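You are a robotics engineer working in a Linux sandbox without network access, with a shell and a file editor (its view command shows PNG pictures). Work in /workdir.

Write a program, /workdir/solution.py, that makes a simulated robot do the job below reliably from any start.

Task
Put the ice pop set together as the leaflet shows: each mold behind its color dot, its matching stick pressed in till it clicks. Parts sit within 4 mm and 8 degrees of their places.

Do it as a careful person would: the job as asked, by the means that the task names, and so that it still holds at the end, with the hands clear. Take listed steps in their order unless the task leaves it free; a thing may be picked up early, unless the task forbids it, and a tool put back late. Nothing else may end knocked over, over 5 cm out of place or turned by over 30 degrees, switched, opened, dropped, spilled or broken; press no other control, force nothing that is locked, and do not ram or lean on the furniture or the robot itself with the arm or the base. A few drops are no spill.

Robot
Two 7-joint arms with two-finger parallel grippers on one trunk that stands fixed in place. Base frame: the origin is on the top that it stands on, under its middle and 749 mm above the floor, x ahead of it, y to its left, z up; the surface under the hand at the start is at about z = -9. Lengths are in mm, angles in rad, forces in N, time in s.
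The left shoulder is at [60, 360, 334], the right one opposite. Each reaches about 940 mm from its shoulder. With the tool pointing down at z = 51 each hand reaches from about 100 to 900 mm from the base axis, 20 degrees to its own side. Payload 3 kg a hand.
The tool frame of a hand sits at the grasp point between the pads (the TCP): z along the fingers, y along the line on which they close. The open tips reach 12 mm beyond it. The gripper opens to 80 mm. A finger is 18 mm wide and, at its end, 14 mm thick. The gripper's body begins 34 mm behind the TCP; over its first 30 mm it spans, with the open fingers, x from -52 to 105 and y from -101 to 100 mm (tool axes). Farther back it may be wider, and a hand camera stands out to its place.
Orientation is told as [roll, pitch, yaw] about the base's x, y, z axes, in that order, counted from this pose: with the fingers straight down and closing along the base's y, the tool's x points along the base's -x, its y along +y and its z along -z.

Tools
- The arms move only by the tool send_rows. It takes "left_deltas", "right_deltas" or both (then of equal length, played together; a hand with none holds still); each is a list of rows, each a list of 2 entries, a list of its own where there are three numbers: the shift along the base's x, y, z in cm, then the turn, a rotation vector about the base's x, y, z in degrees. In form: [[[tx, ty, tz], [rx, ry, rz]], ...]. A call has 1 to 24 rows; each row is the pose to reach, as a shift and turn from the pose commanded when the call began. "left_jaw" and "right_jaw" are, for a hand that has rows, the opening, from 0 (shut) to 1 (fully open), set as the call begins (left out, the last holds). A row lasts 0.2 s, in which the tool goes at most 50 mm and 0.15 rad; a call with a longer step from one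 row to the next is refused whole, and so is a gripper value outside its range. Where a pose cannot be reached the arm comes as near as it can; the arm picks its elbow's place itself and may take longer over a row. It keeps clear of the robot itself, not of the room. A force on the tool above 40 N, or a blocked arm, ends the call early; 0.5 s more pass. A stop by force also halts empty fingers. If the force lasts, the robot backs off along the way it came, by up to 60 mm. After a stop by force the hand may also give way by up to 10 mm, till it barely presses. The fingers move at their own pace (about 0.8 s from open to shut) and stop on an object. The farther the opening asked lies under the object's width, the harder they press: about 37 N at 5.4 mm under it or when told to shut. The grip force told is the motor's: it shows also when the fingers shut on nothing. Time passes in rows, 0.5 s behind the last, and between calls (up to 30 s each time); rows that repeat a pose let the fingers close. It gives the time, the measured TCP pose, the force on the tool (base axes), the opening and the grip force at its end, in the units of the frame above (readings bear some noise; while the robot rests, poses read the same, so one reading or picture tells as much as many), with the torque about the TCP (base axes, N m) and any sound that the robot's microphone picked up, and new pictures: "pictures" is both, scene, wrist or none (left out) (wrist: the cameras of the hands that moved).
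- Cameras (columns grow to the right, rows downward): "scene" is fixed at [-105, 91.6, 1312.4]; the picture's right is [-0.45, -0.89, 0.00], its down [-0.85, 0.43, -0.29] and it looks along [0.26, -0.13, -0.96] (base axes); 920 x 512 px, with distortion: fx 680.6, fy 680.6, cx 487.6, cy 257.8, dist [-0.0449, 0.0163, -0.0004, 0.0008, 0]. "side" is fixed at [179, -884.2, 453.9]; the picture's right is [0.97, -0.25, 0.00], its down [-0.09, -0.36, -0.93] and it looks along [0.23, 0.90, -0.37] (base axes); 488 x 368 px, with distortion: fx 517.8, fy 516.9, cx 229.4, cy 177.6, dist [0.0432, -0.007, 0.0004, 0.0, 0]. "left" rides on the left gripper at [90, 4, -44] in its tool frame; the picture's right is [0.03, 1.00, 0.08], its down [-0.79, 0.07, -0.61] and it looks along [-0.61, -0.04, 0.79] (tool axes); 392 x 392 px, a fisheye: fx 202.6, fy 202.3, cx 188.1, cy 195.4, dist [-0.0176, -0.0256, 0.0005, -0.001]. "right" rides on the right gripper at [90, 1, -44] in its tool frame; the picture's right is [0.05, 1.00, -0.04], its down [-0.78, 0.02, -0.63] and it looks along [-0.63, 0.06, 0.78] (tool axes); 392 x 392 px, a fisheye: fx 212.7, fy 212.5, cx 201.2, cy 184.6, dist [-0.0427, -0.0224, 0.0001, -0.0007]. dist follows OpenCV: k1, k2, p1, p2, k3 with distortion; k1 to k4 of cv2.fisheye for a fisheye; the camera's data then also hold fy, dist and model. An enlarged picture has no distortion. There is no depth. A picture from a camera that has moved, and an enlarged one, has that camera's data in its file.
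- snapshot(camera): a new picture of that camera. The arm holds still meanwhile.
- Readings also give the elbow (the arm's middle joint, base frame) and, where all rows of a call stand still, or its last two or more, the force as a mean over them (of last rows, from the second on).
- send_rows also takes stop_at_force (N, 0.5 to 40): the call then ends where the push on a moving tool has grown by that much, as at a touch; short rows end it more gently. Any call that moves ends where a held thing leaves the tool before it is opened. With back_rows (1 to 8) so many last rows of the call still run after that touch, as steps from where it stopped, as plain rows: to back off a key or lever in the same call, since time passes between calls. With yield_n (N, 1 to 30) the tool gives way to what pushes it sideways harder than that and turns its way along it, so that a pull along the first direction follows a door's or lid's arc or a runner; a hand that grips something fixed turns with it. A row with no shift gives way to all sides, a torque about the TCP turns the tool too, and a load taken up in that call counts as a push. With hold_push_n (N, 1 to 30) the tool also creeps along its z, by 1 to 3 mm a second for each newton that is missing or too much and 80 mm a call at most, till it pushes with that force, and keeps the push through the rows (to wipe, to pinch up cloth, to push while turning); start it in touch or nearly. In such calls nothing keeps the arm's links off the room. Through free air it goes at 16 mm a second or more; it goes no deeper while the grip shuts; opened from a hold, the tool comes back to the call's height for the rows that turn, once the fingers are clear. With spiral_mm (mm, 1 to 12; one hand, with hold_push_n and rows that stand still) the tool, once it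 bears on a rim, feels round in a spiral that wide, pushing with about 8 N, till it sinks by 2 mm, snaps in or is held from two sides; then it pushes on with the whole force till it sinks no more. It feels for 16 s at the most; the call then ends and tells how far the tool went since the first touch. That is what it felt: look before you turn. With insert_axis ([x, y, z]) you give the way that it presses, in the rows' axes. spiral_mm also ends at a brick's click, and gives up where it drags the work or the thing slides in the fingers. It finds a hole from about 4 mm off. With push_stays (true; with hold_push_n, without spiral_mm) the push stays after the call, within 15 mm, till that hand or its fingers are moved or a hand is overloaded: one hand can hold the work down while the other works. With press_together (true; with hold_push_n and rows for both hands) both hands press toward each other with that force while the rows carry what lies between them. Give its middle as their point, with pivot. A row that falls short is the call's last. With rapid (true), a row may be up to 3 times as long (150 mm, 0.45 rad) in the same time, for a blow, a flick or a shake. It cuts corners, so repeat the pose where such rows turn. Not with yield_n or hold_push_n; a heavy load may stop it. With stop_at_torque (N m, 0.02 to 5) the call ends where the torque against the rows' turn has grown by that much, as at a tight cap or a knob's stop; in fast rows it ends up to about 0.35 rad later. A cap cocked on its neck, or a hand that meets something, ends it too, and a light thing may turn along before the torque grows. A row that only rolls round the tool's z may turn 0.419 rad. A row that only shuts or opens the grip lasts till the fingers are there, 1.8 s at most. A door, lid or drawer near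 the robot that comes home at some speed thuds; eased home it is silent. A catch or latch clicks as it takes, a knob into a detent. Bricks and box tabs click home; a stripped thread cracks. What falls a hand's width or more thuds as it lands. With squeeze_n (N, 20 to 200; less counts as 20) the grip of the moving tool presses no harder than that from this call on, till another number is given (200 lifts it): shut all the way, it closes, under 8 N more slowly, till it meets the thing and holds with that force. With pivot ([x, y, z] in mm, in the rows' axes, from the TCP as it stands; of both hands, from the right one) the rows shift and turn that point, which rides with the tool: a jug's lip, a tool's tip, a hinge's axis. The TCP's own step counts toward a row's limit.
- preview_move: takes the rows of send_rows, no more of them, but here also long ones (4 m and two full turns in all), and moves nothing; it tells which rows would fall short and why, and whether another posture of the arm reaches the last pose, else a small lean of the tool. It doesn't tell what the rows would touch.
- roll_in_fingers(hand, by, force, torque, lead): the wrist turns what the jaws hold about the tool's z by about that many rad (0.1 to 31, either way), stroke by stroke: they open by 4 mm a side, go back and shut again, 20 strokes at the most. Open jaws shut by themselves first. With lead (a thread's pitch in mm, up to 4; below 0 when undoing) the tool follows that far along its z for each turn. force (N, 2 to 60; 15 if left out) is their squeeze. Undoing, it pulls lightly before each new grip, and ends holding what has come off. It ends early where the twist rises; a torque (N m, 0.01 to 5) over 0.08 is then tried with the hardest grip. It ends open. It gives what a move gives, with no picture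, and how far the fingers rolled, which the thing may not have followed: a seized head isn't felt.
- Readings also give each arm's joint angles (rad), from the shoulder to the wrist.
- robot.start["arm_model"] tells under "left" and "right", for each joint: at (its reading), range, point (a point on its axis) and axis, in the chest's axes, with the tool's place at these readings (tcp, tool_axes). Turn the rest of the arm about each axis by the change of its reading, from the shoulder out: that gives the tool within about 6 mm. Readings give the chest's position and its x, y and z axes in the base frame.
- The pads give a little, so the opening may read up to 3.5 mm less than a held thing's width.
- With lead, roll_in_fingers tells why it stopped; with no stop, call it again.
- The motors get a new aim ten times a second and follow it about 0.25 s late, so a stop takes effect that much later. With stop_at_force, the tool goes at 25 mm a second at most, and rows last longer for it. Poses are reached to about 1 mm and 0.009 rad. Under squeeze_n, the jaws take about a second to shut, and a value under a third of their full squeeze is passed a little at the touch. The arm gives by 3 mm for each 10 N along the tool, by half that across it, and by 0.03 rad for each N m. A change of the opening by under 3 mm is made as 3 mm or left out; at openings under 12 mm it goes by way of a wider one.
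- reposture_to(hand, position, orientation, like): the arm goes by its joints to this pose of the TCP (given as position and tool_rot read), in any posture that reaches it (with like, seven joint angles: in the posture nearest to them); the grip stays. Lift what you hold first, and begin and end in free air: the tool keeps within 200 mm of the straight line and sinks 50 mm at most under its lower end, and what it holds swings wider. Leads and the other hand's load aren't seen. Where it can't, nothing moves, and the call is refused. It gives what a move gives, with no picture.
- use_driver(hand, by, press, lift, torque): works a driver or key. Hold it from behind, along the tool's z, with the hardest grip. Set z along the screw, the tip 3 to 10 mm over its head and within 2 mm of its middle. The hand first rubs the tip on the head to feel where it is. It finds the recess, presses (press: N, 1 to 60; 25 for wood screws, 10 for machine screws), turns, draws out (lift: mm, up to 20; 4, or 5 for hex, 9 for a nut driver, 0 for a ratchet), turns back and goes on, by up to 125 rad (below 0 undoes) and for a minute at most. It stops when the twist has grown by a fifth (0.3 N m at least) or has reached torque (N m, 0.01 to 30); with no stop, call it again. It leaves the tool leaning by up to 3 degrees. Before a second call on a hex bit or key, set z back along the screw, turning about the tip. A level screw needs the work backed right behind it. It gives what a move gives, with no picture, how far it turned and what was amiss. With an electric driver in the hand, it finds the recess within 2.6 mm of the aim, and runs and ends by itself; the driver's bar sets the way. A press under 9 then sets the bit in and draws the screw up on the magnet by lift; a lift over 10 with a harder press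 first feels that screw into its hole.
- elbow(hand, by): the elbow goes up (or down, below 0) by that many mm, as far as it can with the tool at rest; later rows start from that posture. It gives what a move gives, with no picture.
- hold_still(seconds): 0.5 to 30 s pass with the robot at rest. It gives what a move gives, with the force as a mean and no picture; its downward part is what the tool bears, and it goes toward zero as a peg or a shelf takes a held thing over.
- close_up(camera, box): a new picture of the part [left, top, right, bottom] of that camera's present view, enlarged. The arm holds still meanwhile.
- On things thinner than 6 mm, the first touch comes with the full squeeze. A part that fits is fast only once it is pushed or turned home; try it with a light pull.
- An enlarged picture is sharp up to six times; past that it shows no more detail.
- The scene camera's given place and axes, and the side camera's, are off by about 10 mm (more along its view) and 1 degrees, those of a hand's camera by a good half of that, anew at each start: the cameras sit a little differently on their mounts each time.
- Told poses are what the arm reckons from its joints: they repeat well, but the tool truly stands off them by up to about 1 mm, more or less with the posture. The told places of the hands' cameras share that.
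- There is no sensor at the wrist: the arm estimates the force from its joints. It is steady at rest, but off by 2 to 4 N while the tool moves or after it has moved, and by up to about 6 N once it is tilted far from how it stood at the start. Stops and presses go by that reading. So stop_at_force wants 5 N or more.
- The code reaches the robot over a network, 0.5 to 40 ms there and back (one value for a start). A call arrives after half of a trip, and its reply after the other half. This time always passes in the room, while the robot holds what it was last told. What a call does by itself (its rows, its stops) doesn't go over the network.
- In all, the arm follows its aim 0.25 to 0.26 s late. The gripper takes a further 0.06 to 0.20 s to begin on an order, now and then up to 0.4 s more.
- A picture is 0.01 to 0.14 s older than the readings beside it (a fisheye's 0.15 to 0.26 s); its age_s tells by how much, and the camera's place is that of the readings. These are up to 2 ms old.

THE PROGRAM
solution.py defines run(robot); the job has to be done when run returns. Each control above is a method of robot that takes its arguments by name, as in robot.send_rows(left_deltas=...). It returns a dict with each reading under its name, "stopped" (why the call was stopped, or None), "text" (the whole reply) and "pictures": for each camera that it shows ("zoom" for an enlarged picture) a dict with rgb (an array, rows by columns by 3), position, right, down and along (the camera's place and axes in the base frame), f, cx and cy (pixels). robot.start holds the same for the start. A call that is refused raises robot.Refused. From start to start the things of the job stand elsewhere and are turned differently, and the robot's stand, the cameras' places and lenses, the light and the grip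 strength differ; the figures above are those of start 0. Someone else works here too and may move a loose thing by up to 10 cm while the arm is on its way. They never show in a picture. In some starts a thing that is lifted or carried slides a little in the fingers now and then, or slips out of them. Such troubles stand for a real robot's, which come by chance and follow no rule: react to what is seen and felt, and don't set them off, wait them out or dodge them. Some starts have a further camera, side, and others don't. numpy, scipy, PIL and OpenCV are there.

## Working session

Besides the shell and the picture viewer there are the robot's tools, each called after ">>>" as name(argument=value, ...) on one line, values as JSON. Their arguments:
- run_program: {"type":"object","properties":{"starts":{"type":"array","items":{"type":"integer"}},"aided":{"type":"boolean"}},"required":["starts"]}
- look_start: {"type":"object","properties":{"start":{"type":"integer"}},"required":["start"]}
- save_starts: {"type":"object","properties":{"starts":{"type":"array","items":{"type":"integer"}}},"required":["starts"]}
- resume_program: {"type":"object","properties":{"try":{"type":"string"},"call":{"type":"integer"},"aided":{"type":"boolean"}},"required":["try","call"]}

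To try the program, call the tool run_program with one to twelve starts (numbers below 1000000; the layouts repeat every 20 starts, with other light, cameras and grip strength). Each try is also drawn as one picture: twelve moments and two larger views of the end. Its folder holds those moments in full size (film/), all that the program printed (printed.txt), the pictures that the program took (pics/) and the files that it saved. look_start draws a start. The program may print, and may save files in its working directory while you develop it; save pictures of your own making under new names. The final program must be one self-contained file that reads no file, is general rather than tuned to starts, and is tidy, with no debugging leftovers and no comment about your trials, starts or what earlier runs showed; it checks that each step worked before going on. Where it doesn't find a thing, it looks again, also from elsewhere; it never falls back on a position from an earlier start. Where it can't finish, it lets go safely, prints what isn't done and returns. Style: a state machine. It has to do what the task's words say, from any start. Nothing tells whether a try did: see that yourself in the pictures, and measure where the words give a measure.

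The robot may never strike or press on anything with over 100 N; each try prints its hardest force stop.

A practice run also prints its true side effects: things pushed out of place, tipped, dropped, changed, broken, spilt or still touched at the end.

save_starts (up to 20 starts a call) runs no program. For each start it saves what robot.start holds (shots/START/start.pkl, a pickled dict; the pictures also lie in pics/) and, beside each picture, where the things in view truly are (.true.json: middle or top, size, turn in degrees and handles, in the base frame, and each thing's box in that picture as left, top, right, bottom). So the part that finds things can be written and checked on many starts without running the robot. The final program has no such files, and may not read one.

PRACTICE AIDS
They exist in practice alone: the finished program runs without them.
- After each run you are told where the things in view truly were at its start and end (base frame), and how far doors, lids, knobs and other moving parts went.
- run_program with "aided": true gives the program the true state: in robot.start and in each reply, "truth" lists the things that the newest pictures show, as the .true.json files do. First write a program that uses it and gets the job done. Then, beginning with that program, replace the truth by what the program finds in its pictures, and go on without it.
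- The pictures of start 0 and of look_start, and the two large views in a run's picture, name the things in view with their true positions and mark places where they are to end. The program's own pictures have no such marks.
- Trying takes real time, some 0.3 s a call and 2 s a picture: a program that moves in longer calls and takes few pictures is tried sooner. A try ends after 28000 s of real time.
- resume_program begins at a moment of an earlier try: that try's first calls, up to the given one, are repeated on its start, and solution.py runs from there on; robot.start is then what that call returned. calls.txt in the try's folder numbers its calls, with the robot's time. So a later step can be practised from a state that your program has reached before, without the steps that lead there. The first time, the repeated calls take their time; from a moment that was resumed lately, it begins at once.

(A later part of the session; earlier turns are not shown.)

>>> run_program(starts=[6,0,1,2], aided=true)

```text
start 6: the program ran to its end; ended at 2223 s after 1623 calls; force stops 1, the hardest at 58 N; side effects: none; picture: runs/011_start6/film.png
truly, at the start (base frame, mm): ice pop stand middle [320.0, 14.0, 22.0], turned 29.0 degrees; red ice pop mold middle [311.0, 273.0, 14.0], turned 91.0 degrees; orange ice pop mold middle [293.0, 202.0, 14.0], turned 90.0 degrees; yellow ice pop mold middle [445.0, 359.0, 14.0], turned 74.0 degrees; green ice pop mold middle [427.0, 281.0, 14.0], turned 97.0 degrees; blue ice pop mold middle [449.0, 190.0, 14.0], turned 53.0 degrees; purple ice pop mold middle [310.0, 355.0, 14.0], turned 91.0 degrees; red ice pop stick middle [412.0, -352.0, 61.0], turned -76.0 degrees; orange ice pop stick middle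 [328.0, -283.0, 61.0], turned 105.0 degrees; yellow ice pop stick middle [329.0, -353.0, 61.0], turned 91.0 degrees; green ice pop stick middle [327.0, -212.0, 61.0], turned -88.0 degrees; blue ice pop stick middle [410.0, -212.0, 61.0], turned 91.0 degrees; purple ice pop stick middle [411.0, -282.0, 61.0], turned 91.0 degrees; bamboo drying board middle [369.0, -282.0, 30.0], turned -89.0 degrees; leaflet middle [630.0, -12.0, 130.0], turned -90.0 degrees; mold tray middle [372.0, 274.0, 5.0], turned -89.0 degrees
truly, at the end (base frame, mm): ice pop stand middle [320.0, 14.0, 22.0], turned 29.0 degrees; red ice pop mold middle [245.0, 9.0, 46.0], turned -151.0 degrees; orange ice pop mold middle [305.0, 43.0, 46.0], turned -151.0 degrees; yellow ice pop mold middle [365.0, 75.0, 46.0], turned 29.0 degrees; green ice pop mold middle [68.0, -163.0, 21.0], turned 43.0 degrees; blue ice pop mold middle [392.0, -61.0, 21.0], turned -137.0 degrees; purple ice pop mold middle [395.0, 19.0, 46.0], turned -151.0 degrees; red ice pop stick middle [306.0, 43.0, 81.0], turned 29.0 degrees; orange ice pop stick middle [328.0, -283.0, 61.0], turned 105.0 degrees; yellow ice pop stick middle [329.0, -353.0, 61.0], turned 91.0 degrees; green ice pop stick middle [95.0, -142.0, 24.0], turned -142.0 degrees; blue ice pop stick middle [368.0, -85.0, 24.0], turned -135.0 degrees; purple ice pop stick middle [411.0, -282.0, 61.0], turned 91.0 degrees; bamboo drying board middle [370.0, -282.0, 30.0], turned -89.0 degrees
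154 yellow mold, check: it doesn't sit in its place
340 yellow mold, check: it doesn't sit in its place
381 yellow mold, check: it doesn't sit in its place
424 yellow mold, check: it doesn't sit in its place
466 yellow mold, check: it doesn't sit in its place
507 yellow mold, check: it doesn't sit in its place
549 yellow mold, check: it doesn't sit in its place
590 yellow mold, check: it doesn't sit in its place
687 purple mold, check: it doesn't sit in its place
847 purple mold, check: it doesn't sit in its place
890 purple mold, check: it doesn't sit in its place
933 purple mold, check: it doesn't sit in its place
976 purple mold, check: it doesn't sit in its place
1020 purple mold, check: it doesn't sit in its place
1062 purple mold, check: it doesn't sit in its place
1105 purple mold, check: it doesn't sit in its place
1164 red stick, approach: it isn't where it was
1287 red stick, approach: it isn't where it was
1325 red stick, approach: it isn't where it was
1365 red stick, approach: it isn't where it was
1406 red stick, approach: it isn't where it was
1444 red stick, approach: it isn't where it was
1481 red stick, approach: it isn't where it was
1528 red stick, pick: it moved while the hand was on its way
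1587 blue stick, check: it didn't click
1644 green stick, check: it doesn't sit in its place
1689 blue stick, check: it doesn't sit in its place
1716 green stick, pick: the fingers met something on their way
1723 blue stick, approach: no hand can get at it
1764 green stick, check: it doesn't sit in its place
1800 blue stick, approach: it isn't where it was
1995 blue stick, search: it is nowhere to be seen
2012 green stick, approach: it isn't where it was
2218 green stick, search: it is nowhere to be seen
2222 Not done: yellow mold, purple mold, yellow stick, red stick, purple stick, blue stick, green stick.

start 0: the program ran to its end; ended at 2484 s after 1704 calls; force stops 0; side effects: none; picture: runs/011_start0/film.png
truly, at the start (base frame, mm): ice pop stand middle [311.0, -37.0, 16.0], turned -168.0 degrees; red ice pop mold middle [243.0, 175.0, 7.0], turned 105.0 degrees; orange ice pop mold middle [380.0, 115.0, 7.0], turned 130.0 degrees; yellow ice pop mold middle [343.0, 201.0, 7.0], turned 121.0 degrees; green ice pop mold middle [339.0, 297.0, 7.0], turned -76.0 degrees; blue ice pop mold middle [264.0, 96.0, 7.0], turned 62.0 degrees; purple ice pop mold middle [223.0, 255.0, 7.0], turned 105.0 degrees; red ice pop stick middle [497.0, -389.0, 54.0], turned -66.0 degrees; orange ice pop stick middle [383.0, -277.0, 54.0], turned -75.0 degrees; yellow ice pop stick middle [401.0, -343.0, 54.0], turned 105.0 degrees; green ice pop stick middle [479.0, -322.0, 54.0], turned -75.0 degrees; blue ice pop stick middle [461.0, -255.0, 54.0], turned 106.0 degrees; purple ice pop stick middle [419.0, -410.0, 54.0], turned 119.0 degrees; bamboo drying board middle [440.0, -333.0, 24.0], turned -75.0 degrees; leaflet middle [603.0, 40.0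, 124.0], turned -75.0 degrees; mold tray middle [303.0, 191.0, -2.0], turned -75.0 degrees
truly, at the end (base frame, mm): ice pop stand middle [311.0, -37.0, 16.0], turned -168.0 degrees; red ice pop mold middle [384.0, -53.0, 39.0], turned -167.0 degrees; orange ice pop mold middle [319.0, -67.0, 39.0], turned 12.0 degrees; yellow ice pop mold middle [253.0, -81.0, 39.0], turned 12.0 degrees; green ice pop mold middle [355.0, 120.0, 8.0], turned -93.0 degrees; blue ice pop mold middle [288.0, -37.0, 53.0], turned -86.0 degrees; purple ice pop mold middle [72.0, 24.0, 4.0], turned -141.0 degrees; red ice pop stick middle [497.0, -389.0, 54.0], turned -66.0 degrees; orange ice pop stick middle [320.0, -67.0, 73.0], turned 12.0 degrees; yellow ice pop stick middle [254.0, -81.0, 73.0], turned -168.0 degrees; green ice pop stick middle [322.0, 121.0, 10.0], turned -93.0 degrees; blue ice pop stick middle [255.0, -40.0, 55.0], turned 94.0 degrees; purple ice pop stick middle [93.0, -3.0, 7.0], turned 39.0 degrees; bamboo drying board middle [440.0, -333.0, 24.0], turned -75.0 degrees
252 red mold, check: it doesn't sit in its place
295 red mold, check: it doesn't sit in its place
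339 red mold, check: it doesn't sit in its place
385 red mold, check: it doesn't sit in its place
429 red mold, check: it doesn't sit in its place
474 red mold, check: it doesn't sit in its place
516 red mold, check: it doesn't sit in its place
561 red mold, check: it doesn't sit in its place
597 purple mold, approach: the right arm was held up on its way
945 purple stick, check: it didn't click
1004 blue stick, check: it didn't click
1063 green stick, check: it doesn't sit in its place
1112 purple stick, check: it doesn't sit in its place
1247 purple stick, search: the left arm was held up on its way
1459 purple stick, search: it is nowhere to be seen
1503 blue stick, check: it doesn't sit in its place
1735 blue stick, search: it is nowhere to be seen
1956 blue stick, search: it is nowhere to be seen
2002 green stick, check: it doesn't sit in its place
2230 green stick, search: it is nowhere to be seen
2476 green stick, search: it is nowhere to be seen
2484 Not done: red mold, red stick, purple stick, blue stick, green stick.

start 1: the program ran to its end; ended at 1709 s after 1114 calls; force stops 2, the hardest at 48 N; side effects: none; picture: runs/011_start1/film.png
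truly, at the start (base frame, mm): ice pop stand middle [262.0, 22.0, 17.0], turned -159.0 degrees; red ice pop mold middle [243.0, 327.0, 8.0], turned 85.0 degrees; orange ice pop mold middle [234.0, 256.0, 8.0], turned 84.0 degrees; yellow ice pop mold middle [370.0, 410.0, 8.0], turned 86.0 degrees; green ice pop mold middle [375.0, 310.0, 8.0], turned -137.0 degrees; blue ice pop mold middle [376.0, 227.0, 8.0], turned 93.0 degrees; purple ice pop mold middle [251.0, 409.0, 8.0], turned 85.0 degrees; red ice pop stick middle [221.0, -134.0, 55.0], turned 73.0 degrees; orange ice pop stick middle [283.0, -280.0, 55.0], turned -94.0 degrees; yellow ice pop stick middle [203.0, -270.0, 55.0], turned 83.0 degrees; green ice pop stick middle [212.0, -202.0, 55.0], turned 83.0 degrees; blue ice pop stick middle [300.0, -145.0, 55.0], turned -99.0 degrees; purple ice pop stick middle [291.0, -212.0, 55.0], turned -82.0 degrees; leaflet middle [524.0, 10.0, 125.0], turned -94.0 degrees; mold tray middle [304.0, 321.0, -1.0], turned -95.0 degrees; bamboo drying board middle [252.0, -207.0, 25.0], turned -97.0 degrees
truly, at the end (base frame, mm): ice pop stand middle [211.0, 25.0, 17.0], turned -161.0 degrees; red ice pop mold middle [228.0, 337.0, 8.0], turned 80.0 degrees; orange ice pop mold middle [213.0, 268.0, 8.0], turned 80.0 degrees; yellow ice pop mold middle [159.0, -27.0, 40.0], turned -161.0 degrees; green ice pop mold middle [260.0, 75.0, 73.0], turned 20.0 degrees; blue ice pop mold middle [200.0, 54.0, 40.0], turned 19.0 degrees; purple ice pop mold middle [138.0, 33.0, 40.0], turned 20.0 degrees; red ice pop stick middle [215.0, -136.0, 55.0], turned 75.0 degrees; orange ice pop stick middle [281.0, -280.0, 55.0], turned -92.0 degrees; yellow ice pop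 stick middle [201.0, -272.0, 55.0], turned 84.0 degrees; green ice pop stick middle [241.0, 68.0, 100.0], turned 19.0 degrees; blue ice pop stick middle [199.0, 54.0, 74.0], turned 20.0 degrees; purple ice pop stick middle [139.0, 34.0, 74.0], turned -160.0 degrees
92 yellow mold, pick: it moved while the hand was on its way
133 orange mold, pick: the fingers met something on their way
154 red mold, approach: the right arm was held up on its way
178 yellow mold, pick: it moved while the hand was on its way
218 orange mold, pick: the fingers met something on their way
242 red mold, approach: the right arm was held up on its way
266 yellow mold, pick: it moved while the hand was on its way
304 orange mold, pick: the fingers met something on their way
328 red mold, approach: the right arm was held up on its way
399 yellow mold, check: it doesn't sit in its place
446 orange mold, pick: the fingers met something on their way
470 red mold, approach: the right arm was held up on its way
538 orange mold, pick: the fingers met something on their way
562 red mold, approach: the right arm was held up on its way
585 orange mold, approach: the right arm was held up on its way
607 red mold, approach: the right arm was held up on its way
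644 orange mold, approach: the right arm was held up on its way
668 red mold, approach: the right arm was held up on its way
686 orange mold, approach: the right arm was held up on its way
710 red mold, approach: the right arm was held up on its way
978 yellow stick, approach: the left arm was held up on its way
996 yellow stick, approach: the left arm was held up on its way
1020 yellow stick, approach: the left arm was held up on its way
1063 yellow stick, pick: the fingers didn't get hold of it
1099 yellow stick, pick: it moved while the hand was on its way
1135 yellow stick, pick: it moved while the hand was on its way
1170 yellow stick, pick: it moved while the hand was on its way
1189 yellow stick, approach: it isn't where it was
1346 green stick, check: it didn't click
1391 green stick, check: it doesn't sit in its place
1432 green stick, check: it doesn't sit in its place
1472 green stick, check: it doesn't sit in its place
1512 green stick, check: it doesn't sit in its place
1556 green stick, check: it doesn't sit in its place
1660 green stick, check: it doesn't sit in its place
1703 green stick, check: it doesn't sit in its place
1709 Not done: orange mold, red mold, yellow stick, orange stick, red stick, green stick.

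start 2: the program ran to its end; ended at 1967 s after 1042 calls; force stops 1, the hardest at 49 N; side effects: none; picture: runs/011_start2/film.png
truly, at the start (base frame, mm): ice pop stand middle [278.0, -6.0, 16.0], turned 93.0 degrees; red ice pop mold middle [348.0, 268.0, 8.0], turned 78.0 degrees; orange ice pop mold middle [337.0, 203.0, 8.0], turned -107.0 degrees; yellow ice pop mold middle [455.0, 241.0, 8.0], turned -128.0 degrees; green ice pop mold middle [482.0, 311.0, 8.0], turned -123.0 degrees; blue ice pop mold middle [451.0, 171.0, 8.0], turned 73.0 degrees; purple ice pop mold middle [365.0, 344.0, 8.0], turned 78.0 degrees; red ice pop stick middle [238.0, -288.0, 53.0], turned -90.0 degrees; orange ice pop stick middle [238.0, -221.0, 53.0], turned -90.0 degrees; yellow ice pop stick middle [316.0, -288.0, 53.0], turned -90.0 degrees; green ice pop stick middle [316.0, -355.0, 53.0], turned -90.0 degrees; blue ice pop stick middle [237.0, -354.0, 53.0], turned -90.0 degrees; purple ice pop stick middle [317.0, -222.0, 53.0], turned -104.0 degrees; leaflet middle [593.0, -63.0, 125.0], turned -102.0 degrees; mold tray middle [406.0, 255.0, -1.0], turned -102.0 degrees; bamboo drying board middle [277.0, -288.0, 24.0], turned -90.0 degrees
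truly, at the end (base frame, mm): ice pop stand middle [278.0, -6.0, 16.0], turned 93.0 degrees; red ice pop mold middle [252.0, -72.0, 39.0], turned 93.0 degrees; orange ice pop mold middle [249.0, -8.0, 39.0], turned 93.0 degrees; yellow ice pop mold middle [246.0, 58.0, 39.0], turned 93.0 degrees; green ice pop mold middle [312.0, -70.0, 39.0], turned 93.0 degrees; blue ice pop mold middle [309.0, -4.0, 39.0], turned 92.0 degrees; purple ice pop mold middle [306.0, 61.0, 39.0], turned 92.0 degrees; red ice pop stick middle [238.0, -288.0, 53.0], turned -90.0 degrees; orange ice pop stick middle [250.0, -11.0, 74.0], turned -87.0 degrees; yellow ice pop stick middle [246.0, 59.0, 72.0], turned -87.0 degrees; green ice pop stick middle [312.0, -69.0, 72.0], turned -87.0 degrees; blue ice pop stick middle [237.0, -354.0, 53.0], turned -90.0 degrees; purple ice pop stick middle [317.0, -223.0, 53.0], turned -104.0 degrees

591 red stick, approach: the left arm was held up on its way
628 orange stick, approach: the left arm was held up on its way
667 red stick, approach: the left arm was held up on its way
705 orange stick, approach: the left arm was held up on its way
743 red stick, approach: the left arm was held up on its way
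781 orange stick, approach: the left arm was held up on its way
818 red stick, approach: the left arm was held up on its way
863 orange stick, pick: the left arm was held up on its way
898 red stick, approach: the left arm was held up on its way
936 orange stick, approach: the left arm was held up on its way
974 red stick, approach: the left arm was held up on its way
1012 orange stick, approach: the left arm was held up on its way
1049 red stick, approach: the left arm was held up on its way
1089 orange stick, approach: it isn't where it was
1126 red stick, approach: the left arm was held up on its way
1153 purple stick, pick: the fingers met something on their way
1196 blue stick, approach: the left arm was held up on its way
1279 green stick, check: it didn't click
1306 purple stick, pick: the fingers met something on their way
1349 blue stick, approach: the left arm was held up on its way
1375 green stick, pick: the fingers met something on their way
1402 purple stick, pick: the fingers met something on their way
1444 blue stick, approach: the left arm was held up on its way
1474 green stick, pick: the fingers met something on their way
1503 purple stick, pick: the fingers met something on their way
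1544 blue stick, approach: the left arm was held up on its way
1572 green stick, pick: the fingers met something on their way
1600 purple stick, pick: the fingers met something on their way
1642 blue stick, approach: the left arm was held up on its way
1669 green stick, pick: the fingers met something on their way
1698 purple stick, pick: the fingers met something on their way
1740 blue stick, approach: the left arm was held up on its way
1766 green stick, pick: the fingers met something on their way
1794 purple stick, pick: the fingers met something on their way
1836 blue stick, approach: the left arm was held up on its way
1863 green stick, pick: the fingers met something on their way
1892 purple stick, pick: the fingers met something on their way
1932 blue stick, approach: the left arm was held up on its way
1958 green stick, pick: the fingers met something on their way
1967 Not done: orange stick, red stick, purple stick, blue stick, green stick.
```

```bash
cd /workdir && ls && ls dev dev/src && wc -l dev/src/* && cat dev/build.sh && cat dev/src/a_geometry.py dev/src/b_shapes.py
```

```text
__pycache__
dev
pics
runs
shots
solution.py
start0
dev:
ba0.py
ba1.py
ba2.py
build.sh
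core.py
data.py
fake.py
lib0.py
lib1.py
mont.py
ov0.jpg
ov1.jpg
overview.py
shape.py
showlog.py
src
sub.py
t1.py
t2.py
t3.py
t4.py
t5.py
t6.py
t_survey.py
v.jpg
w_log.py

dev/src:
a_geometry.py
b_shapes.py
c_arm.py
d_view.py
e_stand.py
f_parts.py
g_table.py
h_rig.py
i_plan.py
j_eyes.py
k_job.py
  145 dev/src/a_geometry.py
   56 dev/src/b_shapes.py
  110 dev/src/c_arm.py
   68 dev/src/d_view.py
  112 dev/src/e_stand.py
  192 dev/src/f_parts.py
  124 dev/src/g_table.py
  110 dev/src/h_rig.py
  235 dev/src/i_plan.py
   86 dev/src/j_eyes.py
  404 dev/src/k_job.py
 1642 total
#!/bin/bash
# usage: build.sh [extra dev files appended]
cd /workdir; cat dev/src/[a-z]_*.py > dev/core.py; cat dev/core.py "$@" > solution.py; python3 -m py_compile solution.py
"""Puts the ice pop set together, as a state machine.

The order is the leaflet's: molds of the back row, molds of the front row, then
their sticks row by row.  A lying part is picked up by one hand and taken over
from its top end by the other, which sets it in from above.

Lengths are in mm.  A pose is a 4 x 4 matrix, in the base frame unless named otherwise.
"""
import functools
import heapq
import itertools
from dataclasses import dataclass, field
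from enum import Enum, auto

import cv2
import numpy as np
from numpy.linalg import inv, norm
from scipy import ndimage
from scipy.optimize import least_squares, linear_sum_assignment
from scipy.spatial.transform import Rotation

# ---------------------------------------------------------------- geometry

X, Y, Z = np.eye(3)


def unit(v):
    return v / np.maximum(norm(v, axis=-1, keepdims=True), 1e-9)


def pose(axes, origin=(0, 0, 0)):
    out = np.zeros(np.shape(axes)[:-2] + (4, 4))
    out[..., :3, :3], out[..., :3, 3], out[..., 3, 3] = axes, origin, 1
    return out


def shift(x=0.0, y=0.0, z=0.0):
    return pose(np.eye(3), (x, y, z))


def turn(axis, degrees):
    return pose(Rotation.from_rotvec(axis * np.radians(degrees)).as_matrix())


def nudge(step):
    """The pose made of a shift and a rotation vector."""
    return pose(Rotation.from_rotvec(step[3:]).as_matrix(), step[:3])


def flat_pose(x, y, z, degrees):
    return shift(x, y, z) @ turn(Z, degrees)


def facing(z, x, origin=(0, 0, 0)):
    """The pose with this z axis whose x axis is nearest to x."""
    z = unit(z)
    x = unit(x - z * (x @ z))
    return pose(np.column_stack([x, np.cross(z, x), z]), origin)


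def carry(frame, points):
    return np.asarray(points, float) @ frame[:3, :3].T + frame[:3, 3]


def spin(frame):
    return Rotation.from_matrix(frame[..., :3, :3]).as_rotvec()


def apart(a, b):
    """Distance and angle (degrees) between two poses."""
    return norm(a[:3, 3] - b[:3, 3]), np.degrees(norm(spin(inv(a) @ b)))


def within(a, b, distance, degrees):
    return bool(np.all(np.less_equal(apart(a, b), (distance, degrees))))


def grid(*values):
    return np.stack(np.meshgrid(*values, indexing="ij"), -1).reshape(-1, len(values)).astype(float)


def box(x, y, z, pad=0.0):
    """A box from its ranges: a pose whose last row holds the half sizes and a rounded padding."""
    ranges = np.array([r if np.ndim(r) else (-r, r) for r in (x, y, z)], float)
    out = shift(*ranges.mean(1))
    out[3] = *(abs(ranges[:, 1] - ranges[:, 0]) / 2), pad
    return out


def capsule(start, end, radius):
    along = np.subtract(end, start)
    out = facing(along, np.eye(3)[np.argmin(abs(along))], np.add(start, end) / 2)
    out[3] = 0, 0, norm(along) / 2, radius
    return out


def put(frame, boxes):
    """Boxes carried by a pose."""
    bare = np.array(boxes, float)
    bare[..., 3, :] = 0, 0, 0, 1
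    out = frame @ bare
    out[..., 3, :] = np.asarray(boxes)[..., 3, :]
    return out


def joined(groups):
    return np.concatenate([np.zeros((0, 4, 4)), *groups])


def corners(boxes):
    signs = grid((-1, 1), (-1, 1), (-1, 1))
    return np.concatenate([carry(b, signs * b[3, :3]) for b in boxes])


def clearance(groups, obstacles, enough=30.0):
    """For each group of boxes, the least gap to the obstacles, by separating axes."""
    boxes = groups.reshape(-1, 4, 4)
    offset = np.einsum("abi,bij->abj", boxes[:, None, :3, 3] - obstacles[:, :3, 3], obstacles[:, :3, :3])
    rough = norm(np.maximum(abs(offset) - obstacles[:, 3, :3], 0), axis=2) - obstacles[:, 3, 3]
    i, j = np.nonzero(rough < (norm(boxes[:, 3, :3], axis=1) + boxes[:, 3, 3] + enough)[:, None])
    a, b = boxes[i], obstacles[j]
    link = (b[:, :3, 3] - a[:, :3, 3])[:, None]
    edges_a, edges_b = a[:, :3, :3].swapaxes(1, 2), b[:, :3, :3].swapaxes(1, 2)
    edges = np.concatenate([edges_a, edges_b], 1)
    crossed = np.cross(edges_a[:, :, None], edges_b[:, None]).reshape(-1, 9, 3)
    sideways = link - edges * (edges * link).sum(2, keepdims=True)
    axes = unit(np.concatenate([edges, crossed, sideways, link], 1) + 1e-6)
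    gaps = abs((axes * link).sum(2))
    for one in (a, b):
        gaps -= (abs(axes @ one[:, :3, :3]) * one[:, None, 3, :3]).sum(2) + one[:, None, 3, 3]
    out = np.full(len(boxes), float(enough))
    np.minimum.at(out, i, gaps.max(1))
    return out.reshape(groups.shape[:-2]).min(-1)


def hidden(eye, points, boxes, pad=1.0):
    """Which points lie in or behind one of the boxes, as seen from the eye."""
    start = np.einsum("bi,bij->bj", eye - boxes[:, :3, 3], boxes[:, :3, :3])
    ray = np.einsum("ni,bij->nbj", points - eye, boxes[:, :3, :3]) + 1e-9
    half = boxes[:, 3, :3] + pad
    one, other = (-half - start) / ray, (half - start) / ray
    enter, leave = np.minimum(one, other).max(2), np.maximum(one, other).min(2)
    return ((enter < leave) & (enter < 1) & (enter > 0)).any(1)


# ---------------------------------------------------------------- the things, at their nominal size

HUES = {"red": 0, "orange": 24, "yellow": 50, "green": 120, "blue": 220, "purple": 273}
STAND_HEIGHT, DOT_RADIUS, SEAT_HEIGHT = 49.5, 5.8, 42.0
# The stand's frame lies in the middle of its top plate, with y toward the back row.
SLOTS = np.array([(x, y, 0.0) for y in (32, -32) for x in (68, 0, -68)])
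DOTS = SLOTS - 21 * Y
STAND_RIM = np.array([(-108, -64.4, 0), (-108, 64.4, 0), (108, 64.4, 0), (108, -64.4, 0)])
PLATE_SPOTS = np.concatenate([grid((-90, -68, -34, 0, 34, 68, 90), (-8, 55), [0]), grid((-34, 34), (-32, 32), [0])])
# The frames of leaflet, tray and board lie on the table.  The leaflet leans back along its x.
LEAFLET_SHEET = np.array([(0, -210, 0), (0, 210, 0), (152, 210, 265), (152, -210, 265)], float)
LEAFLET_BOXES = np.array([put(turn(Y, 30), box((0, 10), 210, (0, 305), 3)), box((110, 195), 210, (0, 190), 3)])
TRAY_RIM = np.array([(-130, -135, 14), (-130, 135, 14), (130, 135, 14), (130, -135, 14)], float)
BOARD_HEIGHT = 66.0


def loft(*rings):
    """The corner points of a convex piece from rounded rectangles: (z, half x, half y, radius)."""
    angles = np.radians(grid((0, 90, 180, 270), (0.1, 30, 60, 89.9)).sum(1))
    ways = np.column_stack([np.cos(angles), np.sin(angles), 0 * angles])
    return np.concatenate([np.sign(ways) * (x - r, y - r, 0) + r * ways + z * Z for z, x, y, r in rings])


class Shape:
    """A union of convex pieces.  A rest is a turn in which it can lie, and its height over the table there."""

    def __init__(self, pieces, scale, rests=()):
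        self.pieces = [piece * scale for piece in pieces]
        self.boxes = np.array([box(*zip(piece.min(0), piece.max(0))) for piece in self.pieces])
        points = np.concatenate(self.pieces)
        self.middle = (points.min(0) + points.max(0)) / 2
        self.bottom = points[:, 2].min()
        self.rests = [shift(z=height - carry(rest, points)[:, 2].min()) @ rest for rest, height in rests]


def stand_shape(scale):
    return Shape([loft((0, 108, 64.4, 10), (-4, 108, 64.4, 10)), loft((-44, 108, 64.4, 10), (-49.5, 108, 64.4, 10)),
                  loft((-4, 106, 55, 1), (-44, 106, 55, 1))], scale)


# The frames of mold and stick coincide when the stick is home: z up, origin in the mold's mouth.
def mold_shape(scale):
    rim = loft((-0.3, 26.3, 14.9, 4.2), (-3.2, 26.3, 14.9, 4.2))
    body = loft((-3, 22.5, 12.0, 4), (-82, 20.1, 9.3, 4.2), (-84.4, 18.3, 7.5, 2.6))
    return Shape([rim, body], scale, [(turn(X, 86), 3), (turn(Y, 85.5), 3), (np.eye(4), 3), (turn(X, 180), 3)])


def stick_shape(scale):
    guard = loft((0.3, 27.7, 16.4, 5.8), (4.0, 27.7, 16.4, 5.8))
    handle = loft((4, 10.9, 6.1, 3), (38.6, 10.9, 6.1, 3), (40.8, 10, 5.2, 2.1), (41.7, 7.9, 3.1, 0.1))
    plug = loft((0.5, 21.4, 10.4, 3), (-3.1, 21.4, 10.4, 3), (-6.3, 19.1, 8.1, 1.5))
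    blade = loft((-6, 6.2, 1.35, 1.3), (-57, 6.2, 1.35, 1.3))
    lying = [(turn(axis, degrees), 0) for axis, degrees in ((X, 75), (X, 106), (Y, 69), (Y, 115))]
    return Shape([guard, handle, plug, blade], scale, [(np.eye(4), 15 * scale), *lying])
```

```bash
cd /workdir && cat dev/src/c_arm.py dev/src/d_view.py dev/src/e_stand.py
```

```text
# ---------------------------------------------------------------- the arms

HANDS = ("left", "right")
OTHER = {"left": "right", "right": "left"}
SIDE = {"left": 1, "right": -1}
DOWN = pose(np.diag([-1.0, 1.0, -1.0]))
FULL_GAP = 80.0
PALM = np.array([box(21, 102, (-70, -35)), box(30, 102, (-108, -70)), box((-52, -25), 22, (-98, -54))])
HAND_CAMERA = np.array([capsule((96, -6, -53), (96, 6, -53), 19), capsule((30, 0, -100), (92, 0, -57), 9)])
FLANGE = np.array([capsule((0, 0, -135), (0, 0, -245), 48), box(35, (0, 85), (-148, -112), 6)])
MAST = np.array([capsule((0, 0, 0), (-180, 0, 1000), 24), box((-140, 80), 30, (0, 60), 3), box(55, 55, (0, 50))])


def finger_boxes(gap):
    slices = ((9, 0, 14, (-9, 11)), (10, 6, 20, (-19, -9)), (11, 10, 27, (-35, -19)))
    return np.array([box(width, side * (gap / 2 + np.array([inner, outer])), z)
                     for side in (-1, 1) for width, inner, outer, z in slices])


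def hand_boxes(gap):
    return joined([finger_boxes(gap), PALM, HAND_CAMERA, FLANGE])


class Arm:
    """Kinematics and bulk of one arm.  Postures are arrays of n by 7 joint angles."""

    def __init__(self, model, chest, side):
        self.rest = np.array(model["at"])
        self.low, self.high = np.array(model["range"]).T
        self.points = carry(chest, model["point"])
        self.axes = unit(np.array(model["axis"])) @ chest[:3, :3].T
        tool_x, _, tool_z = np.array(model["tool_axes"])
        self.rest_tool = chest @ facing(tool_z, tool_x, model["tcp"])
        _, shoulder, bend, elbow, wrist, _, flange = self.points
        forearm = self.axes[4] * np.sign(self.axes[4] @ (wrist - elbow))
        inward = -side * self.axes[5]
        upper = shoulder + 0.75 * (bend - shoulder)
        links = [(0, shoulder - 65 * self.axes[1], shoulder + 65 * self.axes[1], 58),
                 (1, shoulder, upper, 60), (2, upper, elbow, 58),
                 (2, elbow - 58 * self.axes[3], elbow + 58 * self.axes[3], 57),
                 (3, elbow, wrist - 290 * forearm, 58), (3, wrist - 290 * forearm, wrist - 200 * forearm, 58),
                 (4, wrist - 180 * forearm + 55 * inward, wrist + 80 * inward, 48),
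                 (4, wrist, wrist + 60 * inward, 54), (5, wrist, flange - 107 * self.rest_tool[:3, 2], 52)]
        self.link_joints = [link[0] for link in links]
        self.links = np.array([capsule(*link[1:]) for link in links])
        foot = shoulder * (1, 1, 0)
        self.column = np.array([capsule(foot, shoulder, 60), capsule(foot, foot + 40 * Z, 76),
                                put(shift(*foot), box((-160, 90), 105, (-15, 2)))])

    def frames(self, postures):
        out, frame = [], np.eye(4)
        for point, axis, angles in zip(self.points, self.axes, (postures - self.rest).T):
            axes = Rotation.from_rotvec(np.outer(angles, axis)).as_matrix()
            frame = frame @ pose(axes, point - axes @ point)
            out.append(frame)
        return np.stack(out, 1)

    def tools(self, postures):
        return self.frames(postures)[:, -1] @ self.rest_tool

    def bulk(self, postures, riding):
        """Boxes of the links and of all that rides on the tool."""
        frames = self.frames(postures)
        return np.concatenate([put(frames[:, self.link_joints], self.links),
                               put(frames[:, -1:] @ self.rest_tool, riding)], 1)

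    def twists(self, postures):
        """How each joint moves the tool: shift of the base's origin and turn, 6 by 7."""
        frames = self.frames(postures)
        axes = np.einsum("njab,jb->nja", frames[..., :3, :3], self.axes)
        points = np.einsum("njab,jb->nja", frames[..., :3, :3], self.points) + frames[..., :3, 3]
        return np.concatenate([np.cross(points, axes), axes], 2).swapaxes(1, 2), frames[:, -1] @ self.rest_tool

    def crowding(self, postures):
        return np.maximum(0, postures - self.high + 0.3) - np.maximum(0, self.low + 0.3 - postures)

    def strain(self, postures):
        leaning_back, stretched = ramp(postures[:, 1], -1.0, -1.5), ramp(postures[:, 3], 1.0, 0.6)
        return 0.5 * postures[:, 2] ** 2 + 15 * (self.crowding(postures) ** 2).sum(1) + 2 * (leaning_back + stretched)

    def solve(self, goals, seeds, relax=0):
        """Postures for tool poses, and which of them reach.  For `relax` rounds the strain is eased too."""
        postures, lever = np.array(seeds, float), 300.0
        for left in range(relax + 12, -1, -1):
            jacobian, tools = self.twists(postures)
            miss = np.hstack([(goals - tools)[:, :3, 3] / lever, spin(goals @ inv(tools))])
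            if left == 0:
                return postures, norm(miss, axis=1) < 0.004
            jacobian[:, :3] += np.cross(jacobian[:, 3:], tools[:, :3, 3:], axis=1)
            jacobian[:, :3] /= lever
            freedom = np.clip(np.minimum(postures - self.low, self.high - postures) / 0.2, 0, 1) ** 3
            weighted = (jacobian * freedom[:, None]).swapaxes(1, 2)
            inverse = weighted @ inv(jacobian @ weighted + 3e-4 * np.eye(6))
            ease = np.zeros_like(postures)
            if left > 12:
                ease = -self.crowding(postures)
                ease[:, 2] += 0.15 * (0.6 * np.array(seeds)[:, 2] - postures[:, 2])
            rest = miss - np.einsum("nij,nj->ni", jacobian, ease)
            step = ease + np.einsum("nij,nj->ni", inverse, rest)
            step /= np.maximum(1, abs(step).max(1, keepdims=True) / 0.4)
            postures = np.clip(postures + step, self.low + 0.05, self.high - 0.05)

    def seeds(self, goal):
        """Elbow-up postures to begin the search for a tool pose from."""
        reach = goal[:3, 3] - self.points[0]
        heading = np.sign(self.axes[0, 2]) * np.arctan2(reach[1], reach[0])
        return np.array([(heading - swing, -0.4, swing, 2.5, swing, 0.9, roll)
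                         for swing in (0, -0.8, 0.8) for roll in (-2.8, -0.8, 1.2)])


# ---------------------------------------------------------------- pictures

def told_camera(picture):
    return pose(np.column_stack([picture["right"], picture["down"], picture["along"]]), picture["position"])


def raw_pixels(lens, local):
    """Where points given in a camera's frame fall in its plain picture."""
    radius = np.maximum(norm(local[:, :2], axis=1), 1e-9)
    angle = np.minimum(np.arctan2(radius, local[:, 2]), 1.1)
    ideal = angle if lens.get("model") == "fisheye" else np.tan(angle)
    k1, k2 = lens.get("dist", (0, 0))[:2]
    bent = ideal * (1 + k1 * ideal ** 2 + k2 * ideal ** 4)
    return local[:, :2] * (lens["f"] * bent / radius)[:, None] + (lens["cx"], lens["cy"])


def sample(image, pixels):
    """Values of an image at a 2-D array of pixel positions."""
    return cv2.remap(image, pixels.astype(np.float32), None, cv2.INTER_LINEAR, borderMode=cv2.BORDER_REPLICATE)


def ramp(values, low, high):
    return np.clip((values - low) / (high - low), 0, 1)


def hue_gap(hue, other):
    return abs((hue - other + 180) % 360 - 180)


class View:
    """An enlarged picture with its camera's pose, and the bits of the robot that may be in the way."""

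    def __init__(self, name, picture, camera, white, blinds):
        self.rgb = (picture["rgb"] / white).astype(np.float32)
        self.hsv = cv2.cvtColor(cv2.GaussianBlur(self.rgb, (0, 0), 0.8), cv2.COLOR_RGB2HSV)
        self.focal, self.middle = picture["f"], np.array([picture["cx"], picture["cy"]])
        self.name, self.camera, self.blinds = name, camera, blinds

    @property
    def eye(self):
        return self.camera[:3, 3]

    def depth(self, points):
        return np.maximum((points - self.eye) @ self.camera[:3, 2], 1.0)

    def pixels(self, points):
        across = (points - self.eye) @ self.camera[:3, :2]
        return self.focal * across / self.depth(points)[..., None] + self.middle

    def covers(self, pixels, border=2):
        return ((pixels >= border) & (pixels < np.array(self.rgb.shape[1::-1]) - 1 - border)).all(-1)

    def rays(self, pixels):
        return (pixels - self.middle) / self.focal @ self.camera[:3, :2].T + self.camera[:3, 2]

    def on_level(self, pixels, z):
        rays = self.rays(pixels)
        return self.eye + rays * (z - self.eye[2]) / rays[..., 2:]

    def tint(self, hue, leeway):
        """How strongly each pixel has this hue."""
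        hues, saturation, value = np.moveaxis(self.hsv, 2, 0)
        return saturation * ramp(hue_gap(hues, hue), 2.2 * leeway, leeway) * ramp(value, 2, 12)

    def paleness(self):
        return -np.minimum(self.hsv[..., 1], 0.35)


# ---------------------------------------------------------------- finding the stand

def find_dots(view, centre, reach):
    """Round color dots on white, on the level of `centre` and within reach of it: places, hues, whites."""
    pitch = 0.5
    span = np.arange(-reach, reach, pitch)
    places = (grid(span, span, [0]) + centre).reshape(len(span), len(span), 3)
    pixels = view.pixels(places)
    top = cv2.GaussianBlur(sample(view.rgb, pixels), (0, 0), 1.0) + 1
    white = cv2.morphologyEx(top, cv2.MORPH_CLOSE, np.ones((33, 33), np.uint8))
    ink = (1 - (top / white).min(2)) * view.covers(pixels)
    _, labels, stats, middles = cv2.connectedComponentsWithStats((ink > 0.36).astype(np.uint8))
    radius, half = DOT_RADIUS / pitch, 18
    offsets = np.moveaxis(np.mgrid[-half:half + 1, -half:half + 1], 0, 2)
    dots = []
    for label in np.nonzero(abs(np.log(stats[:, 4] / (np.pi * radius ** 2) + 1e-9)) < 0.6)[0]:
        column, row = np.round(middles[label]).astype(int)
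        window = np.s_[max(row - half, 0):row + half + 1, max(column - half, 0):column + half + 1]
        if ink[window].shape != offsets.shape[:2] or not view.covers(pixels[window], 0).all():
            continue
        own = np.sqrt(stats[label, 4] / np.pi)
        away = norm(offsets + (row, column) - middles[label, ::-1], axis=2)
        paper = np.median(top[window][(away > own + 2) & (away < own + 5)], axis=0)
        tint = np.median(top[window][away < 0.6 * own], axis=0) / paper
        hue, saturation, _ = cv2.cvtColor(tint[None, None].astype(np.float32), cv2.COLOR_RGB2HSV)[0, 0]
        if (labels[window][away < own] == label).mean() < 0.9 or saturation < 0.3:
            continue
        weight = ramp(ink[window] / (1 - tint.min()), 0.25, 0.75) * (away < own + 3)
        dots.append((np.tensordot(weight, places[window]) / weight.sum(), hue, paper))
    return [np.array(column) for column in zip(*dots)] if dots else [np.zeros((0, 3)), np.zeros(0), np.zeros((0, 3))]


def lay_over(model, seen):
    """The level pose and the scale that bring model points onto seen ones."""
    a, b = [(p - p.mean(0)) @ (1, 1j, 0) for p in (model, seen)]
    factor = np.vdot(a, b) / np.vdot(a, a)
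    frame = turn(Z, np.degrees(np.angle(factor)))
    return shift(*(seen.mean(0) - carry(frame, model.mean(0) * abs(factor)))) @ frame, abs(factor)


@dataclass
class Sighting:
    """The stand's dots in one view, in the order of its slots."""
    view: View
    slots: np.ndarray
    places: np.ndarray
    hues: np.ndarray
    white: np.ndarray

    def __post_init__(self):
        self.pixels = self.view.pixels(self.places)


def sight_stand(view, centre, reach, hues=None):
    """Finds the stand's pattern of dots.  With their hues known, four of the six will do."""
    places, seen_hues, whites = find_dots(view, centre, reach)
    best, best_score = None, -np.inf
    for pair in itertools.permutations(range(len(places)), 2):
        for slots in ([0, 1], [1, 2], [3, 4], [4, 5]):
            frame, scale = lay_over(DOTS[slots], places[list(pair)])
            if not 0.8 < scale < 1.2:
                continue
            gaps = norm(carry(frame, DOTS * scale)[:, None] - places, axis=2)
            nearest, found = gaps.argmin(1), gaps.min(1) < 5
            if hues is not None:
                found &= hue_gap(seen_hues[nearest], hues) < 20
            if found.sum() < (6 if hues is None else 4):
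                continue
            nearest = nearest[found]
            white = np.median(whites[nearest], axis=0)
            plate = sample(view.rgb, view.pixels(carry(frame, PLATE_SPOTS * scale))[None])[0]
            score = found.sum() - np.minimum(abs(np.log((plate + 1) / white)).max(1), 0.5).mean()
            if score > best_score:
                best_score = score
                best = Sighting(view, np.nonzero(found)[0], places[nearest], seen_hues[nearest], white / white.mean())
    return best


def name_colors(hues):
    names = list(HUES)
    _, order = linear_sum_assignment(hue_gap(hues[:, None], np.array([HUES[name] for name in names])) ** 2)
    return [names[k] for k in order]


def calibrate(shots, stand, scale):
    """Adjusts camera mounts, joint offsets and the stand together so that all sightings agree.

    A shot is (camera's name, the arm's twists or None, sighting).
    """
    cameras = ("scene",) + HANDS
    spread = np.r_[8, 8, 15, [0.015] * 3, ([4] * 3 + [0.008] * 3) * 2, [0.0012] * 14]

    def unpack(x):
        errors = x[5:] * spread
        return (stand @ flat_pose(*x[:4]), scale + x[4] / 100,
                dict(zip(cameras, map(nudge, errors[:18].reshape(3, 6)))), dict(zip(HANDS, errors[18:].reshape(2, 7))))

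    def misses(x):
        frame, size, mounts, offsets = unpack(x)
        out = []
        for name, twists, seen in shots:
            camera = seen.view.camera @ mounts[name]
            if twists is not None:
                camera = nudge(twists @ offsets[name]) @ camera
            local = carry(inv(camera) @ frame, DOTS[seen.slots] * size)
            out.append(local[:, :2] - (seen.pixels - seen.view.middle) / seen.view.focal * local[:, 2:])
        return np.concatenate(out).ravel()

    x = least_squares(lambda x: np.r_[misses(x) / 0.08, x[5:]], np.zeros(5 + len(spread))).x
    return *unpack(x), np.sqrt(np.mean(misses(x) ** 2))
```

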